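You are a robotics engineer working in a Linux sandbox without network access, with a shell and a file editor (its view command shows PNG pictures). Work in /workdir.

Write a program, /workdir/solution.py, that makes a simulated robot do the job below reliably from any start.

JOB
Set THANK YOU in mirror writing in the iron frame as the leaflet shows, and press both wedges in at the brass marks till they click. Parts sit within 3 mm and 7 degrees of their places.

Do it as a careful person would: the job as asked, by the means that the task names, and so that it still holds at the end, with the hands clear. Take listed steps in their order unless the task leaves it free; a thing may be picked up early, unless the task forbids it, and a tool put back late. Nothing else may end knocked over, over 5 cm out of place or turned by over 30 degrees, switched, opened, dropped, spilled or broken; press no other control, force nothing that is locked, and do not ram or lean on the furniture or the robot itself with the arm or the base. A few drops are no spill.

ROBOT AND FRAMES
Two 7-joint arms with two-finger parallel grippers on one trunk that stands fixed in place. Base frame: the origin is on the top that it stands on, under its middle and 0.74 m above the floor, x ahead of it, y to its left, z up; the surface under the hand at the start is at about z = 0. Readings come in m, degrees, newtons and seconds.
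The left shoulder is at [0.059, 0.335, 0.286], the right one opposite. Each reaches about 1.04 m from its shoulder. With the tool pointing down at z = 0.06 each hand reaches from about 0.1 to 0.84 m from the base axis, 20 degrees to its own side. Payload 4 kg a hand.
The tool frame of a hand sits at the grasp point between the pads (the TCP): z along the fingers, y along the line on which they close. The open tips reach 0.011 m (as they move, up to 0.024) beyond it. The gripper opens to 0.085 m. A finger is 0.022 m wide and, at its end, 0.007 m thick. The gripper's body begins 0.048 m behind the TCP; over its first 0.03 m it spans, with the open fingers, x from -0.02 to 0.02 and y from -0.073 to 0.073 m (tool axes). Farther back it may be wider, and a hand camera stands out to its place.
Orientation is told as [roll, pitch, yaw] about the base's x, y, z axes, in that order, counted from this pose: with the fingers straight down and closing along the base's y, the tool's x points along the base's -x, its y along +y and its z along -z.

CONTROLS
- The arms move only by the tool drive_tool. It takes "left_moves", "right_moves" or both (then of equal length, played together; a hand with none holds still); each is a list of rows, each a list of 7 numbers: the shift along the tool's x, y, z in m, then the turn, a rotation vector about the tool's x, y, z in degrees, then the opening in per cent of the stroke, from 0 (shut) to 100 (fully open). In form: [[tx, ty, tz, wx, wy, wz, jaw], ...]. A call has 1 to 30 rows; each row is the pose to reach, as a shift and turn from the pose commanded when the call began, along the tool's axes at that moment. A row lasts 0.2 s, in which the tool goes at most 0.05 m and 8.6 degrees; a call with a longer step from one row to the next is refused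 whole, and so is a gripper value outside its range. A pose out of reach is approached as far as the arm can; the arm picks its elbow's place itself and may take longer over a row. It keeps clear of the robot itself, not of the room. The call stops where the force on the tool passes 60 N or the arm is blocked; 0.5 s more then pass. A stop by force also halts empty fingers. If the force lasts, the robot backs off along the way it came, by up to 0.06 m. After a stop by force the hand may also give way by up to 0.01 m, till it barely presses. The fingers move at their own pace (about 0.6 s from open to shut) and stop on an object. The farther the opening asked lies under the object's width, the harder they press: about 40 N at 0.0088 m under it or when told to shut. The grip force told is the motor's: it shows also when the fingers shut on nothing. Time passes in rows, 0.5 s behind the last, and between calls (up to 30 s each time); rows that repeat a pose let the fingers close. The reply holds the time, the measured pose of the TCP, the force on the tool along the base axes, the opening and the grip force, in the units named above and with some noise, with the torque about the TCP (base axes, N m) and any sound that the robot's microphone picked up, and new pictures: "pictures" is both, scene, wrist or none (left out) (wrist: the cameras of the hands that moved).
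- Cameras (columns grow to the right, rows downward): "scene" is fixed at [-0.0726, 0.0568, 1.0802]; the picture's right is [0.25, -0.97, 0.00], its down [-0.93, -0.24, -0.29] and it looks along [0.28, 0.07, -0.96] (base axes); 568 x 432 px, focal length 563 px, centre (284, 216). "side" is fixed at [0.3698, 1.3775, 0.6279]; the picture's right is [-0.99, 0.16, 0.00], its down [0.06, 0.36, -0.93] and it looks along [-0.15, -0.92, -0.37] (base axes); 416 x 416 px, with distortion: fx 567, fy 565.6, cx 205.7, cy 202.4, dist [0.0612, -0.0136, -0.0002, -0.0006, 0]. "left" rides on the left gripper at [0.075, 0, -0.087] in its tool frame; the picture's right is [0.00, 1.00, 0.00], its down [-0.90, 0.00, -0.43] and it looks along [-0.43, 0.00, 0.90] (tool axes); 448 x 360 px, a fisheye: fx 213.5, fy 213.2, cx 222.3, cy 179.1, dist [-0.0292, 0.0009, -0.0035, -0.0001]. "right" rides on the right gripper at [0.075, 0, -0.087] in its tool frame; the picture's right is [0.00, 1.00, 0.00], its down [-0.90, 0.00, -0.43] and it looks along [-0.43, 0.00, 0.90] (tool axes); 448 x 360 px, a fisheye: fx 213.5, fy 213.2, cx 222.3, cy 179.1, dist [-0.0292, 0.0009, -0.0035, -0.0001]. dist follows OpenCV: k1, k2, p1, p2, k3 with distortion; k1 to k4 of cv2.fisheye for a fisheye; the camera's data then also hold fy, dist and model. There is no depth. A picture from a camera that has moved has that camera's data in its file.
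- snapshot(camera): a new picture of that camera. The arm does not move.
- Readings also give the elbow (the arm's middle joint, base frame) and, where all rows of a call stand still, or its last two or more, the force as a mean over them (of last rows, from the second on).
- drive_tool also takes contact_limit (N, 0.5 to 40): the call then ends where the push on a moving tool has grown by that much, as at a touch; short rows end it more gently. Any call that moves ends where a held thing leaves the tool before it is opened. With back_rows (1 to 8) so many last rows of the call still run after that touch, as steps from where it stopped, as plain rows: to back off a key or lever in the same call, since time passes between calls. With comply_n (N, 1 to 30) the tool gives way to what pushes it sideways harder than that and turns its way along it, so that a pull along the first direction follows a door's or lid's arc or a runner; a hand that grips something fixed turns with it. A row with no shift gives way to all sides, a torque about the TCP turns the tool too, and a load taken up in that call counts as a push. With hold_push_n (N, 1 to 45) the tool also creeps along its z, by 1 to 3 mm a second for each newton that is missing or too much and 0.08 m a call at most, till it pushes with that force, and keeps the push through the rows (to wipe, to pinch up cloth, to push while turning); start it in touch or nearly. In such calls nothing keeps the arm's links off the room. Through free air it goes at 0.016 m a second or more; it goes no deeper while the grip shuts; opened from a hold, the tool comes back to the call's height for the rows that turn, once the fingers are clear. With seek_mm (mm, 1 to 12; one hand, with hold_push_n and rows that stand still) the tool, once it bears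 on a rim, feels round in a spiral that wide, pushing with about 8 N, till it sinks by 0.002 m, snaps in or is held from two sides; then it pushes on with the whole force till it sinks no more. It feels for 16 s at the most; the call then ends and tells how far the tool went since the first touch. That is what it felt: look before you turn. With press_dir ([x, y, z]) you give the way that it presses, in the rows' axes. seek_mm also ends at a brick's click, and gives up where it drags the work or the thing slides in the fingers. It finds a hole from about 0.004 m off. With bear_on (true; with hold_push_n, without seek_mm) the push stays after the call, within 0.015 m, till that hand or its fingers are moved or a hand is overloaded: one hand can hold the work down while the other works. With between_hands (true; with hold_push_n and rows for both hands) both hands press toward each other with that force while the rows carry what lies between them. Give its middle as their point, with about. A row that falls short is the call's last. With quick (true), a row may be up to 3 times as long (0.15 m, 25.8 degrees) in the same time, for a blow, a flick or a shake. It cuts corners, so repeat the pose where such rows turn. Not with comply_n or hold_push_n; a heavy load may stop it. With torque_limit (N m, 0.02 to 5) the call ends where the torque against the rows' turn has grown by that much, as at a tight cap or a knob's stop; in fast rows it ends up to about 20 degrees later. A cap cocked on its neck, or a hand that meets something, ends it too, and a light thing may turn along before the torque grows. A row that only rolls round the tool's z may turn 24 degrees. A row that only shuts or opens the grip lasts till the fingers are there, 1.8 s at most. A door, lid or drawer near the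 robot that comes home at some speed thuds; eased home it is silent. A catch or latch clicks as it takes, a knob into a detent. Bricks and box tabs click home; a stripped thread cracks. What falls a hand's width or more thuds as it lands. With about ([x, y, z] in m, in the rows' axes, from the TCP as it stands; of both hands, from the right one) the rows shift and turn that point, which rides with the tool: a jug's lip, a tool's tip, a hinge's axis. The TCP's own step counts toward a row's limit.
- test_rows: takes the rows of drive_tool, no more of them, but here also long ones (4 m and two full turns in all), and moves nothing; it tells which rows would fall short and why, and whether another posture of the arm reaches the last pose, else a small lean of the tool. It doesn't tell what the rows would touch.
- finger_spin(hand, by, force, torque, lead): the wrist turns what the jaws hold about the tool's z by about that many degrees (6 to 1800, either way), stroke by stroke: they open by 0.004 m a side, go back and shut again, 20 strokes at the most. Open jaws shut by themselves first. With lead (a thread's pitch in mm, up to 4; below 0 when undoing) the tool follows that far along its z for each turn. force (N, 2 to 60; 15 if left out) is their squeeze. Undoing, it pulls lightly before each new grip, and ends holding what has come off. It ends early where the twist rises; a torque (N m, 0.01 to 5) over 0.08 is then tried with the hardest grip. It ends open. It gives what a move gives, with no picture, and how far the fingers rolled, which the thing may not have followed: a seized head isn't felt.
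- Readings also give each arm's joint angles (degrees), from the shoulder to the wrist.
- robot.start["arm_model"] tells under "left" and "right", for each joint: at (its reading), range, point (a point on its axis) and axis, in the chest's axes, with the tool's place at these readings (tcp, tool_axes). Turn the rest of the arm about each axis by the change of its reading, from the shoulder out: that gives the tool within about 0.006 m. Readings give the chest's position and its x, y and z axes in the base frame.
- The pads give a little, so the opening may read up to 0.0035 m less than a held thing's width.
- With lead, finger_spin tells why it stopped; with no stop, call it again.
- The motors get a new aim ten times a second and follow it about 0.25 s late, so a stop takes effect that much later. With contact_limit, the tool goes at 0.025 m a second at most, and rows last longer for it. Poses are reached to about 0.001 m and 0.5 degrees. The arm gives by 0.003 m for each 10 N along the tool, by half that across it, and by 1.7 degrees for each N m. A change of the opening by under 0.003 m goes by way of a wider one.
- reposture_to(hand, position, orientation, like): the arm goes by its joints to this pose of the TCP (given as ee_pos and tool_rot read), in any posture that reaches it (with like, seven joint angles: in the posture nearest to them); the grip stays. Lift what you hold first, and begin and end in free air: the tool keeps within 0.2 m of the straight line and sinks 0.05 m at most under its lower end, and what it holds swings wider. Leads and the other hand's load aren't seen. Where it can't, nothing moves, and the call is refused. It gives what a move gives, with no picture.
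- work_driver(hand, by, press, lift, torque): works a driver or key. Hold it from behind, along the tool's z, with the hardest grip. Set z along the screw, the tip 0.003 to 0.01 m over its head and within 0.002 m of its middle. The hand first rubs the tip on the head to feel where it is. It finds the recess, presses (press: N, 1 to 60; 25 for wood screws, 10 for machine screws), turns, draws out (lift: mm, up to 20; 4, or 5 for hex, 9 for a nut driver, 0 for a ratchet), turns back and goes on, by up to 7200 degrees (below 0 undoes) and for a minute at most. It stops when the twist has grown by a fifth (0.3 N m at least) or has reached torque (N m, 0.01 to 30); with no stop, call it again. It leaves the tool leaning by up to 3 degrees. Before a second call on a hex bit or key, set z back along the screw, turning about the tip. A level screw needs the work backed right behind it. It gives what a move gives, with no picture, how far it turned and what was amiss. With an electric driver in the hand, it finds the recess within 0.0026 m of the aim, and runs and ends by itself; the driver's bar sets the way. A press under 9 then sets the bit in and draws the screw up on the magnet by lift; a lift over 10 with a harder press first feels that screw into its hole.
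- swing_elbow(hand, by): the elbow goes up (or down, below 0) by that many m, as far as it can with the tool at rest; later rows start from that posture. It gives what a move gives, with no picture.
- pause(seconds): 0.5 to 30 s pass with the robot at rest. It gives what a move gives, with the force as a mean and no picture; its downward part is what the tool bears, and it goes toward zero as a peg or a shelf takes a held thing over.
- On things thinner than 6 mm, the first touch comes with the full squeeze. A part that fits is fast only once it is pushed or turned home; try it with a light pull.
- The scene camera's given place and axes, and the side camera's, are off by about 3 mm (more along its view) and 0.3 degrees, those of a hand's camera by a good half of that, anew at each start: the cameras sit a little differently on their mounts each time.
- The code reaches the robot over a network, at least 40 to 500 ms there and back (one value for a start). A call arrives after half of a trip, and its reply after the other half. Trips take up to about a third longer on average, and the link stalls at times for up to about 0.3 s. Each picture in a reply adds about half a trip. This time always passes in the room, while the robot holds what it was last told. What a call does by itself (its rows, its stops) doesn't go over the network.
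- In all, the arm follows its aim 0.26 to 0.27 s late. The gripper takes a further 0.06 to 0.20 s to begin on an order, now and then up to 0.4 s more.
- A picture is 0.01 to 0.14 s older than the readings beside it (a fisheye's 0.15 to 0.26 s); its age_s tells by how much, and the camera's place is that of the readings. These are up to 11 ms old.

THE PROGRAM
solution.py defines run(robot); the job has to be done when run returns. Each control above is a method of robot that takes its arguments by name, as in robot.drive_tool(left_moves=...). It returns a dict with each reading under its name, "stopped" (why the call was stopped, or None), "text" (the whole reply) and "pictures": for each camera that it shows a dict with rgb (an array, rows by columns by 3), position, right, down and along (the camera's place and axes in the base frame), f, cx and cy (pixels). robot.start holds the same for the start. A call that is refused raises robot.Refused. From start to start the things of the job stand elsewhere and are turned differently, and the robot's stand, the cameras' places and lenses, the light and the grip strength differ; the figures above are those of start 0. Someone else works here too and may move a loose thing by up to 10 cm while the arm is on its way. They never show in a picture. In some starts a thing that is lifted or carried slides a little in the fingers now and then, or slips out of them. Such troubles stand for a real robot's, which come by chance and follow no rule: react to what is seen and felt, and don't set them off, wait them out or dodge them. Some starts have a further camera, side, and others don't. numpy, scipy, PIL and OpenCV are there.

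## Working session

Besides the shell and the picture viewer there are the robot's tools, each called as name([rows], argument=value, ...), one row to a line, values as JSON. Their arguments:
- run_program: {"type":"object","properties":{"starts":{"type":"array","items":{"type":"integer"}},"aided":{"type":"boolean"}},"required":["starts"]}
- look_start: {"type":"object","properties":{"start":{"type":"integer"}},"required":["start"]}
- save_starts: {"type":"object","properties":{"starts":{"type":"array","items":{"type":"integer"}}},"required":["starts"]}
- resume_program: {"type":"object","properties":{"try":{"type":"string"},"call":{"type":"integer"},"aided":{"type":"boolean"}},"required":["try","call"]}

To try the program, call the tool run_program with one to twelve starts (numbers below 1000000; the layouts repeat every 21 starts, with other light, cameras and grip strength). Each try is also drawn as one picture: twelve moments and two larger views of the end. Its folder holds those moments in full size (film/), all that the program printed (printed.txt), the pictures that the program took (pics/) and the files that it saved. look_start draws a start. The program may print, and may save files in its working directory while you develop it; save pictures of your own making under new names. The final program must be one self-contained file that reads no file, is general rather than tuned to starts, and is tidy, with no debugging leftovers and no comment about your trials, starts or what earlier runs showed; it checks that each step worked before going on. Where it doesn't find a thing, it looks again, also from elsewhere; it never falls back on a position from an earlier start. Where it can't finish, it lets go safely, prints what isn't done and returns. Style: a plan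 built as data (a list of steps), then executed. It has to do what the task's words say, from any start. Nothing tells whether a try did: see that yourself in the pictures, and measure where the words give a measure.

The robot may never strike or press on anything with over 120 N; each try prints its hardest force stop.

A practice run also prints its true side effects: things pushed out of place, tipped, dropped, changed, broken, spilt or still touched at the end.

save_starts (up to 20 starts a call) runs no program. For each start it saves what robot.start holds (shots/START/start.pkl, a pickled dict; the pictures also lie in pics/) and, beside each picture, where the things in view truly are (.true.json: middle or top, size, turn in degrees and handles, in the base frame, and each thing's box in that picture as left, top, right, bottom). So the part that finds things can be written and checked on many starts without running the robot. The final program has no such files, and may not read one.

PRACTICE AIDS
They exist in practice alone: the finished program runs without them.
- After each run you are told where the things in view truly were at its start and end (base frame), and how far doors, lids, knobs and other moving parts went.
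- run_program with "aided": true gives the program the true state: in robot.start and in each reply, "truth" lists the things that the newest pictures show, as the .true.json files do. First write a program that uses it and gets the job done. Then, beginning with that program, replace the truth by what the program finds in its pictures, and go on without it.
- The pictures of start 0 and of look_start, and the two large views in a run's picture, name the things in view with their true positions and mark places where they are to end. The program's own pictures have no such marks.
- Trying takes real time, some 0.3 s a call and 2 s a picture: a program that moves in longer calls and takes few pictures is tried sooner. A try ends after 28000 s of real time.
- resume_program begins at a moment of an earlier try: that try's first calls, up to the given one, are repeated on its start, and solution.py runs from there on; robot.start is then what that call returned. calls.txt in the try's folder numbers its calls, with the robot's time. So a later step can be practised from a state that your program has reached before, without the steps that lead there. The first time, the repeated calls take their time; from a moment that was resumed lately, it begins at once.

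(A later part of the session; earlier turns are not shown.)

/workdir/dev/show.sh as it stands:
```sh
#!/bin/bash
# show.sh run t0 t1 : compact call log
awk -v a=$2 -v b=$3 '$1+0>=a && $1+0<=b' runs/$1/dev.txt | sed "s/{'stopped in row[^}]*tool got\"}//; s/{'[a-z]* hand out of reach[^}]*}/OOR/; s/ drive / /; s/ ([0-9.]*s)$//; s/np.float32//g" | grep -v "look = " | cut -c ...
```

run_program(starts=[31,33,38,46,22,50,1009,1011,1014,1015,1021,1022], aided=true)

```text
start 31: the program ran to its end; ended at 1381 s after 625 calls; force stops 0; side effects: none; picture: runs/024_start31/film.png
truly, at the start (base frame, m): letter t block middle [0.165, 0.088, 0.021], turned -158.0 degrees; letter h block middle [0.393, 0.011, 0.021], turned -177.0 degrees; letter a block middle [0.298, -0.345, 0.012], turned 164.0 degrees; letter n block middle [0.595, -0.334, 0.011], turned 100.0 degrees; letter k block middle [0.196, -0.172, 0.011], turned -122.0 degrees; spacing bar middle [0.276, -0.045, 0.016], turned -104.0 degrees; heart block middle [0.157, -0.197, 0.012], turned 11.0 degrees; letter y block middle [0.419, -0.417, 0.012], turned 6.0 degrees; letter o block middle [0.276, -0.188, 0.021], turned -170.0 degrees; letter u block middle [0.106, -0.263, 0.012], turned 129.0 degrees; heart block middle [0.524, -0.115, 0.021], turned 1.0 degrees; spacing bar middle [0.518, -0.237, 0.016], turned 129.0 degrees; brass wedge middle [0.492, -0.055, 0.005], turned -39.0 degrees; brass wedge middle [0.503, -0.171, 0.023], turned -14.0 degrees; type setting leaflet middle [0.554, 0.043, 0.133], turned -46.0 degrees; letter r block middle [0.473, -0.356, 0.021], turned -45.0 degrees
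truly, at the end (base frame, m): letter t block middle [0.398, -0.146, 0.026], turned -45.0 degrees; letter h block middle [0.383, -0.131, 0.026], turned 135.0 degrees; letter a block middle [0.367, -0.115, 0.026], turned -45.0 degrees; letter n block middle [0.351, -0.099, 0.026], turned 135.0 degrees; letter k block middle [0.336, -0.084, 0.026], turned -45.0 degrees; spacing bar middle [0.353, -0.128, 0.021], turned -45.0 degrees; heart block middle [0.371, -0.172, 0.026], turned -45.0 degrees; letter y block middle [0.355, -0.156, 0.026], turned -45.0 degrees; letter o block middle [0.339, -0.14, 0.026], turned 135.0 degrees; letter u block middle [0.324, -0.125, 0.026], turned -45.0 degrees; heart block middle [0.309, -0.11, 0.026], turned -45.0 degrees; spacing bar middle [0.328, -0.154, 0.021], turned -45.0 degrees; brass wedge middle [0.339, -0.182, 0.028], turned 135.0 degrees; brass wedge middle [0.3, -0.142, 0.028], turned -45.0 degrees
933 wedge at -28, -37 mm: the wedge has slipped out of the fingers
988 wedge at -28, -37 mm: the wedge has slipped out of the fingers
real 2806 views 108

start 33: the program ran to its end; ended at 1183 s after 560 calls; force stops 0; side effects: none; picture: runs/024_start33/film.png
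truly, at the start (base frame, m): letter t block middle [0.237, 0.008, 0.021], turned 74.0 degrees; letter h block middle [0.288, 0.047, 0.021], turned 79.0 degrees; letter a block middle [0.442, -0.196, 0.021], turned 133.0 degrees; letter n block middle [0.46, -0.124, 0.021], turned -134.0 degrees; letter k block middle [0.152, -0.262, 0.012], turned -44.0 degrees; spacing bar middle [0.234, 0.094, 0.016], turned -163.0 degrees; heart block middle [0.523, -0.201, 0.021], turned -58.0 degrees; letter y block middle [0.4, -0.324, 0.021], turned -142.0 degrees; letter o block middle [0.135, -0.105, 0.011], turned -57.0 degrees; letter u block middle [0.272, -0.291, 0.012], turned -133.0 degrees; heart block middle [0.203, -0.181, 0.011], turned -175.0 degrees; spacing bar middle [0.588, -0.323, 0.012], turned -120.0 degrees; brass wedge middle [0.337, -0.003, 0.023], turned 31.0 degrees; brass wedge middle [0.486, -0.081, 0.023], turned -78.0 degrees; type setting leaflet middle [0.554, 0.05, 0.133], turned -43.0 degrees; letter r block middle [0.473, -0.356, 0.021], turned -45.0 degrees
truly, at the end (base frame, m): letter t block middle [0.398, -0.146, 0.026], turned -45.0 degrees; letter h block middle [0.383, -0.131, 0.026], turned -45.0 degrees; letter a block middle [0.367, -0.115, 0.026], turned -45.0 degrees; letter n block middle [0.351, -0.099, 0.026], turned 135.0 degrees; letter k block middle [0.336, -0.084, 0.026], turned -45.0 degrees; spacing bar middle [0.353, -0.128, 0.021], turned -45.0 degrees; heart block middle [0.309, -0.11, 0.026], turned -45.0 degrees; letter y block middle [0.355, -0.156, 0.026], turned -45.0 degrees; letter o block middle [0.339, -0.14, 0.026], turned -45.0 degrees; letter u block middle [0.324, -0.125, 0.026], turned -45.0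 degrees; heart block middle [0.371, -0.172, 0.026], turned -45.0 degrees; spacing bar middle [0.327, -0.155, 0.021], turned -45.0 degrees; brass wedge middle [0.299, -0.142, 0.028], turned -45.0 degrees; brass wedge middle [0.339, -0.182, 0.028], turned 135.0 degrees
253 N at -22, 30 mm: the fingers shut to 0 mm on the block
268 N at -22, 30 mm: the block is not as it was seen
708 Y at 21, -7 mm: the block has slipped out of the fingers
real 2535 views 96

start 38: the program ran to its end; ended at 984 s after 508 calls; force stops 0; side effects: none; picture: runs/024_start38/film.png
truly, at the start (base frame, m): letter t block middle [0.253, -0.078, 0.021], turned -112.0 degrees; letter h block middle [0.209, 0.117, 0.021], turned 2.0 degrees; letter a block middle [0.293, -0.297, 0.012], turned -84.0 degrees; letter n block middle [0.362, -0.3, 0.021], turned -120.0 degrees; letter k block middle [0.261, 0.002, 0.021], turned 70.0 degrees; spacing bar middle [0.297, 0.069, 0.016], turned -61.0 degrees; heart block middle [0.315, -0.234, 0.021], turned -15.0 degrees; letter y block middle [0.361, 0.009, 0.021], turned -10.0 degrees; letter o block middle [0.149, 0.103, 0.015], turned 109.0 degrees; letter u block middle [0.181, -0.26, 0.012], turned -154.0 degrees; heart block middle [0.18, -0.189, 0.012], turned -105.0 degrees; spacing bar middle [0.593, -0.196, 0.016], turned 124.0 degrees; brass wedge middle [0.298, -0.036, 0.023], turned 137.0 degrees; brass wedge middle [0.471, -0.033, 0.005], turned -48.0 degrees; type setting leaflet middle [0.54, 0.058, 0.133], turned -45.0 degrees; letter r block middle [0.473, -0.356, 0.021], turned -45.0 degrees
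truly, at the end (base frame, m): letter t block middle [0.398, -0.146, 0.026], turned -45.0 degrees; letter h block middle [0.383, -0.131, 0.026], turned -45.0 degrees; letter a block middle [0.367, -0.115, 0.026], turned -45.0 degrees; letter n block middle [0.351, -0.1, 0.026], turned 135.0 degrees; letter k block middle [0.335, -0.084, 0.026], turned -45.0 degrees; spacing bar middle [0.353, -0.128, 0.021], turned 135.0 degrees; heart block middle [0.309, -0.11, 0.026], turned -45.0 degrees; letter y block middle [0.355, -0.156, 0.026], turned -45.0 degrees; letter o block middle [0.339, -0.14, 0.026], turned -45.0 degrees; letter u block middle [0.324, -0.125, 0.026], turned -45.0 degrees; heart block middle [0.371, -0.172, 0.026], turned -45.0 degrees; spacing bar middle [0.327, -0.155, 0.021], turned -45.0 degrees; brass wedge middle [0.299, -0.143, 0.028], turned -45.0 degrees; brass wedge middle [0.339, -0.182, 0.028], turned 135.0 degrees
real 2271 views 85

start 46: the program ran to its end; ended at 1088 s after 640 calls; force stops 0; side effects: none; picture: runs/024_start46/film.png
truly, at the start (base frame, m): letter t block middle [0.202, -0.177, 0.013], turned 107.0 degrees; letter h block middle [0.275, -0.251, 0.011], turned 31.0 degrees; letter a block middle [0.385, -0.367, 0.012], turned 45.0 degrees; letter n block middle [0.492, -0.184, 0.021], turned -105.0 degrees; letter k block middle [0.126, -0.011, 0.021], turned -10.0 degrees; spacing bar middle [0.063, -0.089, 0.007], turned 36.0 degrees; heart block middle [0.199, -0.233, 0.012], turned -60.0 degrees; letter y block middle [0.228, -0.283, 0.012], turned -170.0 degrees; letter o block middle [0.26, -0.088, 0.021], turned 160.0 degrees; letter u block middle [0.172, -0.137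, 0.013], turned 148.0 degrees; heart block middle [0.43, -0.31, 0.021], turned 171.0 degrees; spacing bar middle [0.6, -0.268, 0.016], turned -94.0 degrees; brass wedge middle [0.325, 0.006, 0.023], turned -129.0 degrees; brass wedge middle [0.397, -0.073, 0.023], turned -10.0 degrees; type setting leaflet middle [0.552, 0.036, 0.133], turned -47.0 degrees; letter r block middle [0.473, -0.356, 0.021], turned -45.0 degrees
truly, at the end (base frame, m): letter t block middle [0.398, -0.146, 0.026], turned -45.0 degrees; letter h block middle [0.383, -0.131, 0.026], turned -45.0 degrees; letter a block middle [0.367, -0.115, 0.026], turned -45.0 degrees; letter n block middle [0.351, -0.099, 0.026], turned 135.0 degrees; letter k block middle [0.336, -0.084, 0.026], turned -45.0 degrees; spacing bar middle [0.353, -0.128, 0.021], turned 135.0 degrees; heart block middle [0.309, -0.11, 0.026], turned -45.0 degrees; letter y block middle [0.355, -0.156, 0.026], turned -45.0 degrees; letter o block middle [0.339, -0.14, 0.026], turned 135.0 degrees; letter u block middle [0.324, -0.125, 0.026], turned -45.0 degrees; heart block middle [0.371, -0.172, 0.026], turned -45.0 degrees; spacing bar middle [0.327, -0.155, 0.021], turned -45.0 degrees; brass wedge middle [0.339, -0.182, 0.028], turned 135.0 degrees; brass wedge middle [0.299, -0.143, 0.028], turned 135.0 degrees
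630 U at -23, -7 mm: the left hand did not get to its goal (stopped in row 7 (left hand): the arm was blocked (upper arm on something outside); the commanded pose is now the measured one)
646 U at -23, -7 mm: the block has slipped out of the fingers
real 2597 views 110

start 22: the program ran to its end; ended at 1035 s after 613 calls; force stops 0; side effects: none; picture: runs/024_start22/film.png
truly, at the start (base frame, m): letter t block middle [0.475, -0.122, 0.021], turned -158.0 degrees; letter h block middle [0.128, 0.05, 0.021], turned -167.0 degrees; letter a block middle [0.289, -0.272, 0.012], turned -23.0 degrees; letter n block middle [0.361, -0.256, 0.021], turned 49.0 degrees; letter k block middle [0.419, -0.304, 0.021], turned -164.0 degrees; spacing bar middle [0.255, 0.095, 0.016], turned -166.0 degrees; heart block middle [0.58, -0.179, 0.021], turned 150.0 degrees; letter y block middle [0.291, 0.014, 0.021], turned -83.0 degrees; letter o block middle [0.373, 0.038, 0.021], turned 156.0 degrees; letter u block middle [0.438, 0.014, 0.013], turned 120.0 degrees; heart block middle [0.49, -0.433, 0.011], turned -174.0 degrees; spacing bar middle [0.498, -0.215, 0.016], turned 119.0 degrees; brass wedge middle [0.378, -0.038, 0.023], turned 139.0 degrees; brass wedge middle [0.436, -0.101, 0.023], turned 20.0 degrees; type setting leaflet middle [0.557, 0.054, 0.133], turned -45.0 degrees; letter r block middle [0.473, -0.356, 0.021], turned -45.0 degrees
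truly, at the end (base frame, m): letter t block middle [0.398, -0.146, 0.026], turned -45.0 degrees; letter h block middle [0.383, -0.131, 0.026], turned 135.0 degrees; letter a block middle [0.367, -0.115, 0.026], turned -45.0 degrees; letter n block middle [0.351, -0.099, 0.026], turned -45.0 degrees; letter k block middle [0.336, -0.084, 0.026], turned -45.0 degrees; spacing bar middle [0.327, -0.155, 0.021], turned -45.0 degrees; heart block middle [0.309, -0.11, 0.026], turned -45.0 degrees; letter y block middle [0.355, -0.156, 0.026], turned -45.0 degrees; letter o block middle [0.34, -0.14, 0.026], turned 135.0 degrees; letter u block middle [0.324, -0.125, 0.026], turned -45.0 degrees; heart block middle [0.371, -0.172, 0.026], turned -45.0 degrees; spacing bar middle [0.353, -0.128, 0.021], turned -45.0 degrees; brass wedge middle [0.3, -0.143, 0.028], turned -45.0 degrees; brass wedge middle [0.339, -0.182, 0.028], turned -45.0 degrees
237 H at 23, 30 mm: the H met something on its way down
385 heart at -44, -7 mm: the block has slipped out of the fingers
764 wedge at -28, -37 mm: the wedge has slipped out of the fingers
846 wedge at 28, -37 mm: the wedge has slipped out of the fingers
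real 2477 views 109

start 50: the program ran to its end; ended at 1284 s after 676 calls; force stops 0; side effects: none; picture: runs/024_start50/film.png
truly, at the start (base frame, m): letter t block middle [0.501, -0.136, 0.021], turned 158.0 degrees; letter h block middle [0.409, -0.073, 0.021], turned 114.0 degrees; letter a block middle [0.308, 0.088, 0.021], turned -6.0 degrees; letter n block middle [0.644, -0.187, 0.011], turned 172.0 degrees; letter k block middle [0.206, -0.364, 0.012], turned -172.0 degrees; spacing bar middle [0.188, -0.156, 0.006], turned -31.0 degrees; heart block middle [0.569, -0.317, 0.021], turned 168.0 degrees; letter y block middle [0.389, -0.325, 0.021], turned -39.0 degrees; letter o block middle [0.532, -0.219, 0.021], turned -100.0 degrees; letter u block middle [0.107, -0.043, 0.021], turned -153.0 degrees; heart block middle [0.282, -0.285, 0.012], turned -161.0 degrees; spacing bar middle [0.457, -0.219, 0.016], turned -144.0 degrees; brass wedge middle [0.442, -0.004, 0.005], turned 123.0 degrees; brass wedge middle [0.512, -0.076, 0.014], turned -36.0 degrees; type setting leaflet middle [0.54, 0.058, 0.133], turned -45.0 degrees; letter r block middle [0.473, -0.356, 0.021], turned -45.0 degrees
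truly, at the end (base frame, m): letter t block middle [0.398, -0.146, 0.026], turned -45.0 degrees; letter h block middle [0.383, -0.131, 0.026], turned -45.0 degrees; letter a block middle [0.367, -0.115, 0.026], turned -45.0 degrees; letter n block middle [0.351, -0.099, 0.026], turned -45.0 degrees; letter k block middle [0.336, -0.083, 0.026], turned -45.0 degrees; spacing bar middle [0.328, -0.154, 0.021], turned 135.0 degrees; heart block middle [0.371, -0.171, 0.026], turned -45.0 degrees; letter y block middle [0.355, -0.156, 0.026], turned -45.0 degrees; letter o block middle [0.339, -0.14, 0.026], turned 135.0 degrees; letter u block middle [0.324, -0.125, 0.026], turned -45.0 degrees; heart block middle [0.309, -0.109, 0.026], turned -45.0 degrees; spacing bar middle [0.353, -0.127, 0.021], turned -45.0 degrees; brass wedge middle [0.339, -0.182, 0.028], turned -45.0 degrees; brass wedge middle [0.299, -0.142, 0.028], turned 135.0 degrees
520 U at -23, -7 mm: the block has slipped out of the fingers
617 U at -23, -7 mm: the left hand did not get to its goal (stopped in row 21 (left hand): the arm was blocked (upper arm on something outside); the commanded pose is now the measured one)
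731 Y at 21, -7 mm: the block has slipped out of the fingers
1047 wedge at 28, -37 mm: the wedge has slipped out of the fingers
real 2746 views 118

start 1009: the simulator could not run this start; take another

start 1011: the program ran to its end; ended at 1570 s after 736 calls; force stops 0; side effects: none; picture: runs/024_start1011/film.png
truly, at the start (base frame, m): letter t block middle [0.12, -0.139, 0.012], turned 3.0 degrees; letter h block middle [0.205, -0.205, 0.012], turned -135.0 degrees; letter a block middle [0.427, 0.011, 0.012], turned 60.0 degrees; letter n block middle [0.254, -0.252, 0.012], turned 94.0 degrees; letter k block middle [0.46, -0.166, 0.021], turned 149.0 degrees; spacing bar middle [0.295, 0.1, 0.016], turned -23.0 degrees; heart block middle [0.617, -0.274, 0.021], turned 152.0 degrees; letter y block middle [0.281, -0.022, 0.021], turned 24.0 degrees; letter o block middle [0.098, -0.091, 0.012], turned -20.0 degrees; letter u block middle [0.211, 0.126, 0.021], turned 143.0 degrees; heart block middle [0.498, -0.229, 0.021], turned 121.0 degrees; spacing bar middle [0.35, -0.409, 0.007], turned 48.0 degrees; brass wedge middle [0.373, -0.024, 0.023], turned -63.0 degrees; brass wedge middle [0.53, -0.081, 0.005], turned 129.0 degrees; type setting leaflet middle [0.545, 0.063, 0.133], turned -45.0 degrees; letter r block middle [0.473, -0.356, 0.021], turned -45.0 degrees
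truly, at the end (base frame, m): letter t block middle [0.398, -0.146, 0.026], turned -45.0 degrees; letter h block middle [0.383, -0.131, 0.026], turned 135.0 degrees; letter a block middle [0.367, -0.115, 0.026], turned -45.0 degrees; letter n block middle [0.351, -0.099, 0.026], turned 135.0 degrees; letter k block middle [0.335, -0.084, 0.026], turned -45.0 degrees; spacing bar middle [0.353, -0.128, 0.021], turned 135.0 degrees; heart block middle [0.371, -0.172, 0.026], turned -45.0 degrees; letter y block middle [0.355, -0.156, 0.026], turned -45.0 degrees; letter o block middle [0.339, -0.14, 0.026], turned -45.0 degrees; letter u block middle [0.324, -0.125, 0.026], turned -45.0 degrees; heart block middle [0.309, -0.11, 0.026], turned -45.0 degrees; spacing bar middle [0.328, -0.155, 0.021], turned -45.0 degrees; brass wedge middle [0.299, -0.142, 0.028], turned 135.0 degrees; brass wedge middle [0.339, -0.182, 0.028], turned -45.0 degrees
217 N at -22, 30 mm: the block has slipped out of the fingers
474 A at 0, 30 mm: the fingers shut to 23 mm on the block
670 H at 23, 30 mm: the block has slipped out of the fingers
1059 Y at 21, -7 mm: the block has moved
1286 wedge at -28, -37 mm: the wedge has slipped out of the fingers
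real 3172 views 134

start 1014: the program ran to its end; ended at 1425 s after 818 calls; force stops 0; side effects: none; picture: runs/024_start1014/film.png
truly, at the start (base frame, m): letter t block middle [0.278, 0.253, 0.021], turned -7.0 degrees; letter h block middle [0.205, 0.23, 0.021], turned -64.0 degrees; letter a block middle [0.461, -0.039, 0.013], turned -88.0 degrees; letter n block middle [0.395, -0.196, 0.012], turned -107.0 degrees; letter k block middle [0.135, 0.254, 0.012], turned -78.0 degrees; spacing bar middle [0.167, 0.029, 0.013], turned -161.0 degrees; heart block middle [0.311, -0.212, 0.012], turned -147.0 degrees; letter y block middle [0.39, 0.145, 0.021], turned 166.0 degrees; letter o block middle [0.345, 0.363, 0.021], turned 162.0 degrees; letter u block middle [0.132, 0.202, 0.012], turned 147.0 degrees; heart block middle [0.274, 0.211, 0.021], turned -62.0 degrees; spacing bar middle [0.143, -0.082, 0.007], turned -132.0 degrees; brass wedge middle [0.458, 0.176, 0.005], turned -88.0 degrees; brass wedge middle [0.433, 0.031, 0.023], turned -179.0 degrees; type setting leaflet middle [0.573, 0.109, 0.133], turned -90.0 degrees; letter r block middle [0.233, -0.136, 0.021], turned -90.0 degrees
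truly, at the end (base frame, m): letter t block middle [0.328, 0.065, 0.026], turned -90.0 degrees; letter h block middle [0.328, 0.086, 0.026], turned 90.0 degrees; letter a block middle [0.328, 0.109, 0.026], turned -90.0 degrees; letter n block middle [0.328, 0.131, 0.026], turned -90.0 degrees; letter k block middle [0.328, 0.153, 0.026], turned -90.0 degrees; spacing bar middle [0.272, 0.109, 0.021], turned -90.0 degrees; heart block middle [0.291, 0.154, 0.026], turned -90.0 degrees; letter y block middle [0.291, 0.088, 0.026], turned -90.0 degrees; letter o block middle [0.291, 0.111, 0.026], turned 90.0 degrees; letter u block middle [0.291, 0.132, 0.026], turned -90.0 degrees; heart block middle [0.291, 0.066, 0.026], turned -90.0 degrees; spacing bar middle [0.31, 0.109, 0.021], turned 90.0 degrees; brass wedge middle [0.261, 0.081, 0.028], turned 90.0 degrees; brass wedge middle [0.261, 0.137, 0.028], turned -90.0 degrees
175 N at -22, 30 mm: the block looks different from near by
469 bar at 0, 11 mm: the bar has slipped out of the fingers
572 heart at -44, -7 mm: the block has slipped out of the fingers
618 heart at -44, -7 mm: the right hand did not get to its goal (stopped in row 26 (right hand): the arm was blocked (upper arm on something outside); the commanded pose is now the measured one)
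725 U at -23, -7 mm: the block has slipped out of the fingers
880 O at -1, -7 mm: the fingers shut to 0 mm on the block
888 O at -1, -7 mm: the block is not as it was seen
1190 wedge at -28, -37 mm: the wedge looks different from near by
real 3016 views 143

start 1015: the simulator could not run this start; take another

start 1021: the program ran to its end; ended at 1424 s after 730 calls; force stops 0; side effects: none; picture: runs/024_start1021/film.png
truly, at the start (base frame, m): letter t block middle [0.132, -0.167, 0.012], turned -135.0 degrees; letter h block middle [0.139, 0.094, 0.012], turned -115.0 degrees; letter a block middle [0.404, -0.234, 0.021], turned -28.0 degrees; letter n block middle [0.573, -0.412, 0.012], turned -51.0 degrees; letter k block middle [0.211, 0.052, 0.021], turned 87.0 degrees; spacing bar middle [0.25, -0.017, 0.016], turned -175.0 degrees; heart block middle [0.488, -0.247, 0.021], turned 5.0 degrees; letter y block middle [0.53, -0.382, 0.016], turned -134.0 degrees; letter o block middle [0.295, -0.256, 0.016], turned 176.0 degrees; letter u block middle [0.077, -0.129, 0.012], turned 1.0 degrees; heart block middle [0.222, -0.247, 0.012], turned -9.0 degrees; spacing bar middle [0.404, -0.378, 0.013], turned 52.0 degrees; brass wedge middle [0.385, 0.057, 0.017], turned 45.0 degrees; brass wedge middle [0.474, -0.091, 0.023], turned -104.0 degrees; type setting leaflet middle [0.54, 0.058, 0.133], turned -45.0 degrees; type board middle [0.36, -0.122, 0.009], turned -45.0 degrees
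truly, at the end (base frame, m): letter t block middle [0.399, -0.147, 0.026], turned -45.0 degrees; letter h block middle [0.383, -0.131, 0.026], turned -45.0 degrees; letter a block middle [0.367, -0.115, 0.026], turned -45.0 degrees; letter n block middle [0.351, -0.099, 0.026], turned -45.0 degrees; letter k block middle [0.336, -0.084, 0.026], turned -45.0 degrees; spacing bar middle [0.353, -0.128, 0.021], turned -45.0 degrees; heart block middle [0.309, -0.11, 0.026], turned -45.0 degrees; letter y block middle [0.355, -0.156, 0.026], turned -45.0 degrees; letter o block middle [0.34, -0.14, 0.026], turned 135.0 degrees; letter u block middle [0.324, -0.125, 0.026], turned -45.0 degrees; heart block middle [0.371, -0.172, 0.026], turned -45.0 degrees; spacing bar middle [0.328, -0.155, 0.021], turned 135.0 degrees; brass wedge middle [0.339, -0.182, 0.028], turned -45.0 degrees; brass wedge middle [0.3, -0.143, 0.028], turned 135.0 degrees
260 A at 0, 30 mm: the block has slipped out of the fingers
292 A at 0, 30 mm: the block has slipped out of the fingers
340 A at 0, 30 mm: the block has slipped out of the fingers
458 T at 44, 30 mm: the block has slipped out of the fingers
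606 heart at -44, -7 mm: the block has slipped out of the fingers
real 2907 views 130

start 1022: the program ran to its end; ended at 749 s after 301 calls; force stops 0; side effects: none; picture: runs/024_start1022/film.png
truly, at the start (base frame, m): letter t block middle [0.328, 0.061, 0.021], turned -46.0 degrees; letter h block middle [0.265, -0.083, 0.021], turned -152.0 degrees; letter a block middle [0.495, -0.088, 0.021], turned -144.0 degrees; letter n block middle [0.6, -0.367, 0.012], turned 27.0 degrees; letter k block middle [0.252, 0.116, 0.021], turned -19.0 degrees; spacing bar middle [0.19, -0.309, 0.007], turned -155.0 degrees; heart block middle [0.322, -0.279, 0.012], turned 42.0 degrees; letter y block middle [0.461, -0.422, 0.016], turned 160.0 degrees; letter o block middle [0.267, 0.064, 0.021], turned -105.0 degrees; letter u block middle [0.175, 0.086, 0.021], turned 106.0 degrees; heart block middle [0.563, -0.303, 0.021], turned 131.0 degrees; spacing bar middle [0.606, -0.244, 0.016], turned 156.0 degrees; brass wedge middle [0.31, -0.003, 0.023], turned 157.0 degrees; brass wedge middle [0.416, -0.064, 0.023], turned 7.0 degrees; type setting leaflet middle [0.555, 0.043, 0.133], turned -46.0 degrees; type board middle [0.36, -0.122, 0.009], turned -45.0 degrees
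truly, at the end (base frame, m): letter t block middle [0.398, -0.147, 0.026], turned -45.0 degrees; letter h block middle [0.383, -0.132, 0.026], turned 135.0 degrees; letter a block middle [0.367, -0.116, 0.026], turned -45.0 degrees; letter n block middle [0.35, -0.101, 0.026], turned 135.0 degrees; letter k block middle [0.335, -0.084, 0.026], turned -45.0 degrees; spacing bar middle [0.348, -0.133, 0.021], turned 135.0 degrees; heart block middle [0.322, -0.279, 0.012], turned 42.0 degrees; letter y block middle [0.46, -0.422, 0.016], turned 160.0 degrees; letter o block middle [0.267, 0.064, 0.021], turned -105.0 degrees; letter u block middle [0.175, 0.086, 0.021], turned 106.0 degrees; heart block middle [0.563, -0.302, 0.021], turned 131.0 degrees; spacing bar middle [0.606, -0.244, 0.016], turned 156.0 degrees; brass wedge middle [0.31, -0.003, 0.023], turned 157.0 degrees; brass wedge middle [0.416, -0.064, 0.023], turned 7.0 degrees
174 K at -44, 30 mm: the block has slipped out of the fingers
391 bar at 0, 11 mm: the bar has slipped out of the fingers
446 bar at 0, 11 mm: there is no way to grip the bar
508 bar at 0, 11 mm: there is no way to grip the bar
529 bar at 0, 11 mm: there is no way to grip the bar
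550 bar at 0, 11 mm: there is no way to grip the bar
603 bar at 0, 11 mm: there is no way to grip the bar
663 bar at 0, 11 mm: there is no way to grip the bar
726 bar at 0, 11 mm: there is no way to grip the bar
749 not done: bar at 0, 11 mm
749 not done: heart at -44, -7 mm
749 not done: U at -23, -7 mm
749 not done: O at -1, -7 mm
749 not done: Y at 21, -7 mm
749 not done: heart at 44, -7 mm
749 not done: bar at 0, -26 mm
749 not done: wedge at -28, -37 mm
749 not done: wedge at 28, -37 mm
real 1392 views 71
```

```bash
cd /workdir; bash dev/show.sh 024_start46 608 640 200 | sed 's/stopped in row/ROW/; s/; the commanded pose is now the measured one//' | cut -c1-170; echo; bash dev/show.sh 024_start50 602 622 230 | sed 's/stopped in row/ROW/; s/; the commanded pose is now the measured one//'| cut -c1-190; echo;  bash dev/show.sh 024_start1014 600 626 230 | sed 's/stopped in row/ROW/; s/; the commanded pose is now the measured one//'| cut -c1-190
```

```text
 609.7     #376 l n11 c2 [-164.0, -63.5, 37.3] w21.4 F[-0.4, 0.7, 0.0] TOUCH 6   q[77,41,-8,108,29,41,43]
 611.1     #377 l n1 c [-164.0, -63.5, 37.2] w34.0 F[0.2, 0.1, -0.3]   q[77,41,-8,108,29,41,43]
 612.7     #378 l n5 c [-165.1, -62.5, 93.1] w34.0 F[0.4, -0.8, 0.3]   q[75,35,-11,106,26,49,47]
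 612.7   let_go = <T [-164.2, -64.1, 21.4] yaw-15.5 t90 m0.00 l0.00>
 614.1     #379 l n1 c [-164.6, -63.7, 92.4] w85.3 F[0.7, -1.1, -0.4]   q[75,35,-11,106,26,49,47]
 615.2   read block  [68] <O [-164.5, -65.2, 20.5] yaw-15.3 t180 m0.08 l3.36>
 615.2 > inspect <T [-164.2, -64.1, 21.4] yaw-15.5 t90 m0.00 l0.00>
 617.5     #382 l n7 c [-166.7, -11.1, 84.1] w85.3 F[-0.2, 1.3, 0.6]   q[33,33,-29,119,2,28,76]
 618.6   refit v69 <T [-164.2, -63.9, 21.4] yaw-14.8 t90 m0.04 l0.00>
 619.9     #385 l n2 c [-164.8, -9.7, 81.9] w85.3 F[0.3, 0.1, -0.1]   q[33,34,-29,118,2,28,76]
 620.9   read block thorough [69, 70] <U [-164.0, -63.7, 21.5] yaw-15.4 t90 m0.04 l0.45>
 620.9   inspect = <U [-164.0, -63.7, 21.5] yaw-15.4 t90 m0.04 l0.45>
 620.9   turning_hold <U [-164.0, -63.7, 21.5] yaw-15.4 t90 m0.04 l0.45> = <left w21 g6 a[0.0, 0.71, -0.71] p[0.0, -16.0, 16.0] ->[-165.0, -20.0, 20.5]>
 620.9 > take <U [-164.0, -63.7, 21.5] yaw-15.4 t90 m0.04 l0.45> <left w21 g6 a[0.0, 0.71, -0.71] p[0.0, -16.0, 16.0] ->[-165.0, -20.0, 20.5]>
 629.7     #388 l n7 c [-159.1, -52.3, 98.6] w85.3 F[0.3, 0.6, -0.1] ROW 7 (left hand): the arm was blocked (upper arm on something outside) {'th
 629.7 !! U at -23, -7 mm: the left hand did not get to its goal (ROW 7 (left hand): the arm was blocked (upper arm on something outside))
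 629.7 > recover
 630.7 > carry_out U at -23, -7 mm
 630.7   turning_hold <U [-164.0, -63.7, 21.5] yaw-15.4 t90 m0.04 l0.45> = <left w21 g6 a[0.0, 0.71, -0.71] p[-0.0, -18.0, 18.0] ->[-165.0, -65.0, 20.5]>
 630.7 > take <U [-164.0, -63.7, 21.5] yaw-15.4 t90 m0.04 l0.45> <left w21 g6 a[0.0, 0.71, -0.71] p[-0.0, -18.0, 18.0] ->[-165.0, -65.0, 20.5]>
 637.0     #390 swing l n0 c [-159.1, -52.4, 98.7] w85.3 F[-0.2, -0.4, 0.7]  OOR q[37,42,-7,109,-45,54,144]
 638.0     #391 l n2 c [-159.1, -46.0, 94.8] w85.3 F[0.7, 0.3, -0.6]  {'hardest press of base, trunk or arm so far': '66 N', 'stops so far': 1} q[34,44,-8,109,-46,55,146]
 639.0   refit v71 <U [-164.0, -63.4, 21.5] yaw-15.3 t90 m0.04 l0.45>

 602.7     #327 l n12 c [-124.3, -42.9, 95.7] w85.5 F[0.1, -0.4, -0.1]   q[66,53,-6,71,7,86,1]
 603.9   refit v60 <U [-134.9, -35.5, 19.5] yaw0.0 t90 m0.05 l1.99>
 605.7     #330 l n3 c [-125.5, -41.2, 69.0] w37.3 F[1.6, 0.4, -0.7]   q[66,55,-6,72,8,83,2]
 607.5     #331 l n5 c4 [-125.3, -41.1, 44.6] w37.3 F[-0.2, -0.2, -0.1]   q[66,57,-6,73,8,80,1]
 608.8     #332 l n3 c4 [-124.7, -41.7, 38.3] w37.3 F[0.1, 0.1, -0.5]   q[66,58,-6,73,8,79,1]
 610.1     #333 l n1 c [-124.8, -41.7, 39.1] w25.2 F[0.3, -0.1, 0.4]   q[66,58,-6,73,8,79,2]
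 611.7     #334 l n4 c [-124.0, -41.7, 93.5] w25.2 F[-1.1, -0.4, -0.4]   q[67,53,-6,71,7,86,3]
 611.7 > put_down [-210.0, -65.0, 20.5]
 616.8     #335 l n21 c [-198.8, -58.9, 81.6] w25.2 F[0.4, 0.4, 0.0] ROW 21 (left hand): the arm was blocked (upper arm on something outside) {'the left upper arm leant on som
 616.8 !! U at -23, -7 mm: the left hand did not get to its goal (ROW 21 (left hand): the arm was blocked (upper arm on something outside))
 616.8 > recover
 619.1     #337 l n2 c [-198.8, -59.3, 99.3] w25.2 F[0.3, -0.3, 0.0]  {'the left upper arm leant on something, up to 24 N': '', 'hardest press of base, trunk or arm so far': '66 N', 'stops s
 619.1 > put_down [-210.0, -65.0, 20.5]

 603.0     #364 r n30 c [-22.5, -33.0, 107.1] w85.2 F[-0.9, 0.6, -0.4]   q[65,40,-24,100,53,54,43]
 604.5     #365 r n4 c [-21.2, -34.3, 106.8] w85.2 F[0.4, 0.1, -0.2]   q[66,39,-25,106,63,51,56]
 605.6   refit v67 <heart [-23.2, -22.5, 25.0] yaw0.0 t90 m0.03 l0.51>
 607.5     #368 r n3 c [-21.7, -33.9, 82.3] w36.5 F[0.7, 0.0, 0.5]   q[67,42,-23,106,66,49,52]
 609.1     #369 r n5 c4 [-20.8, -33.9, 56.4] w36.5 F[0.1, -0.4, 0.1]   q[69,45,-21,107,70,48,47]
 610.1     #370 r n2 c4 [-21.9, -33.3, 53.8] w36.5 F[-1.0, -0.2, 0.0]   q[69,45,-21,107,70,48,47]
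 611.3     #371 r n1 c [-21.7, -33.3, 53.7] w24.9 F[-0.5, -0.1, 0.1]   q[69,45,-21,107,71,47,46]
 612.6     #372 r n4 c [-21.1, -33.2, 108.9] w24.9 F[-0.3, 0.5, -0.9]   q[67,39,-24,106,64,52,54]
 612.6 > put_down [135.0, 40.0, 20.5]
 618.4     #373 r n26 c [151.3, 58.0, 102.7] w24.9 F[0.3, 1.0, -1.2] ROW 26 (right hand): the arm was blocked (upper arm on something outside) {'the right upper arm leant on s
 618.4 !! heart at -44, -7 mm: the right hand did not get to its goal (ROW 26 (right hand): the arm was blocked (upper arm on something outside))
 618.4 > recover
 619.5 > put_down [135.0, 55.0, 20.0]
 623.8     #375 swing r n0 c [151.8, 58.9, 102.8] w24.9 F[0.7, 0.1, 0.5]  OOR q[10,54,-2,96,-46,78,154]
```

```bash
cd /workdir && grep -h "upper arm on" runs/024_start{46,50,1014}/dev.txt | grep "#" | sed 's/stopped in row.*measured one //' | cut -c1-420; grep -l "leant on" runs/*/dev.txt; grep -h "leant on" runs/0[12][0-3]*/dev.txt | cut -c1-300 | head; grep -B1 "#373\|#375" runs/024_start1014/dev.txt | cut -c1-80
```

```text
 629.7     #388 drive l n7 c [-159.1, -52.3, 98.6] w85.3 F[0.3, 0.6, -0.1] {'the left upper arm leant on something, up to 67 N': '', 'hardest press of base, trunk or arm so far': '66 N', 'stops so far': 1} q[12,53,-47,108,-9,41,110]
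 616.8     #335 drive l n21 c [-198.8, -58.9, 81.6] w25.2 F[0.4, 0.4, 0.0] {'the left upper arm leant on something, up to 66 N': '', 'hardest press of base, trunk or arm so far': '66 N', 'stops so far': 1} q[18,73,-53,88,4,72,118]
 618.4     #373 drive r n26 c [151.3, 58.0, 102.7] w24.9 F[0.3, 1.0, -1.2] {'the right upper arm leant on something, up to 59 N': '', 'hardest press of base, trunk or arm so far': '51 N', 'stops so far': 1} q[-16,67,-49,95,-10,60,121]
runs/024_start1014/dev.txt
runs/024_start46/dev.txt
runs/024_start50/dev.txt
 612.6 > put_down [135.0, 40.0, 20.5]
 618.4     #373 drive r n26 c [151.3, 58.0, 102.7] w24.9 F[0.3, 1.0, -1.2] stopp
--
 619.5 > put_down [135.0, 55.0, 20.0]
 623.8     #375 swing r n0 c [151.8, 58.9, 102.8] w24.9 F[0.7, 0.1, 0.5]  {'righ
```

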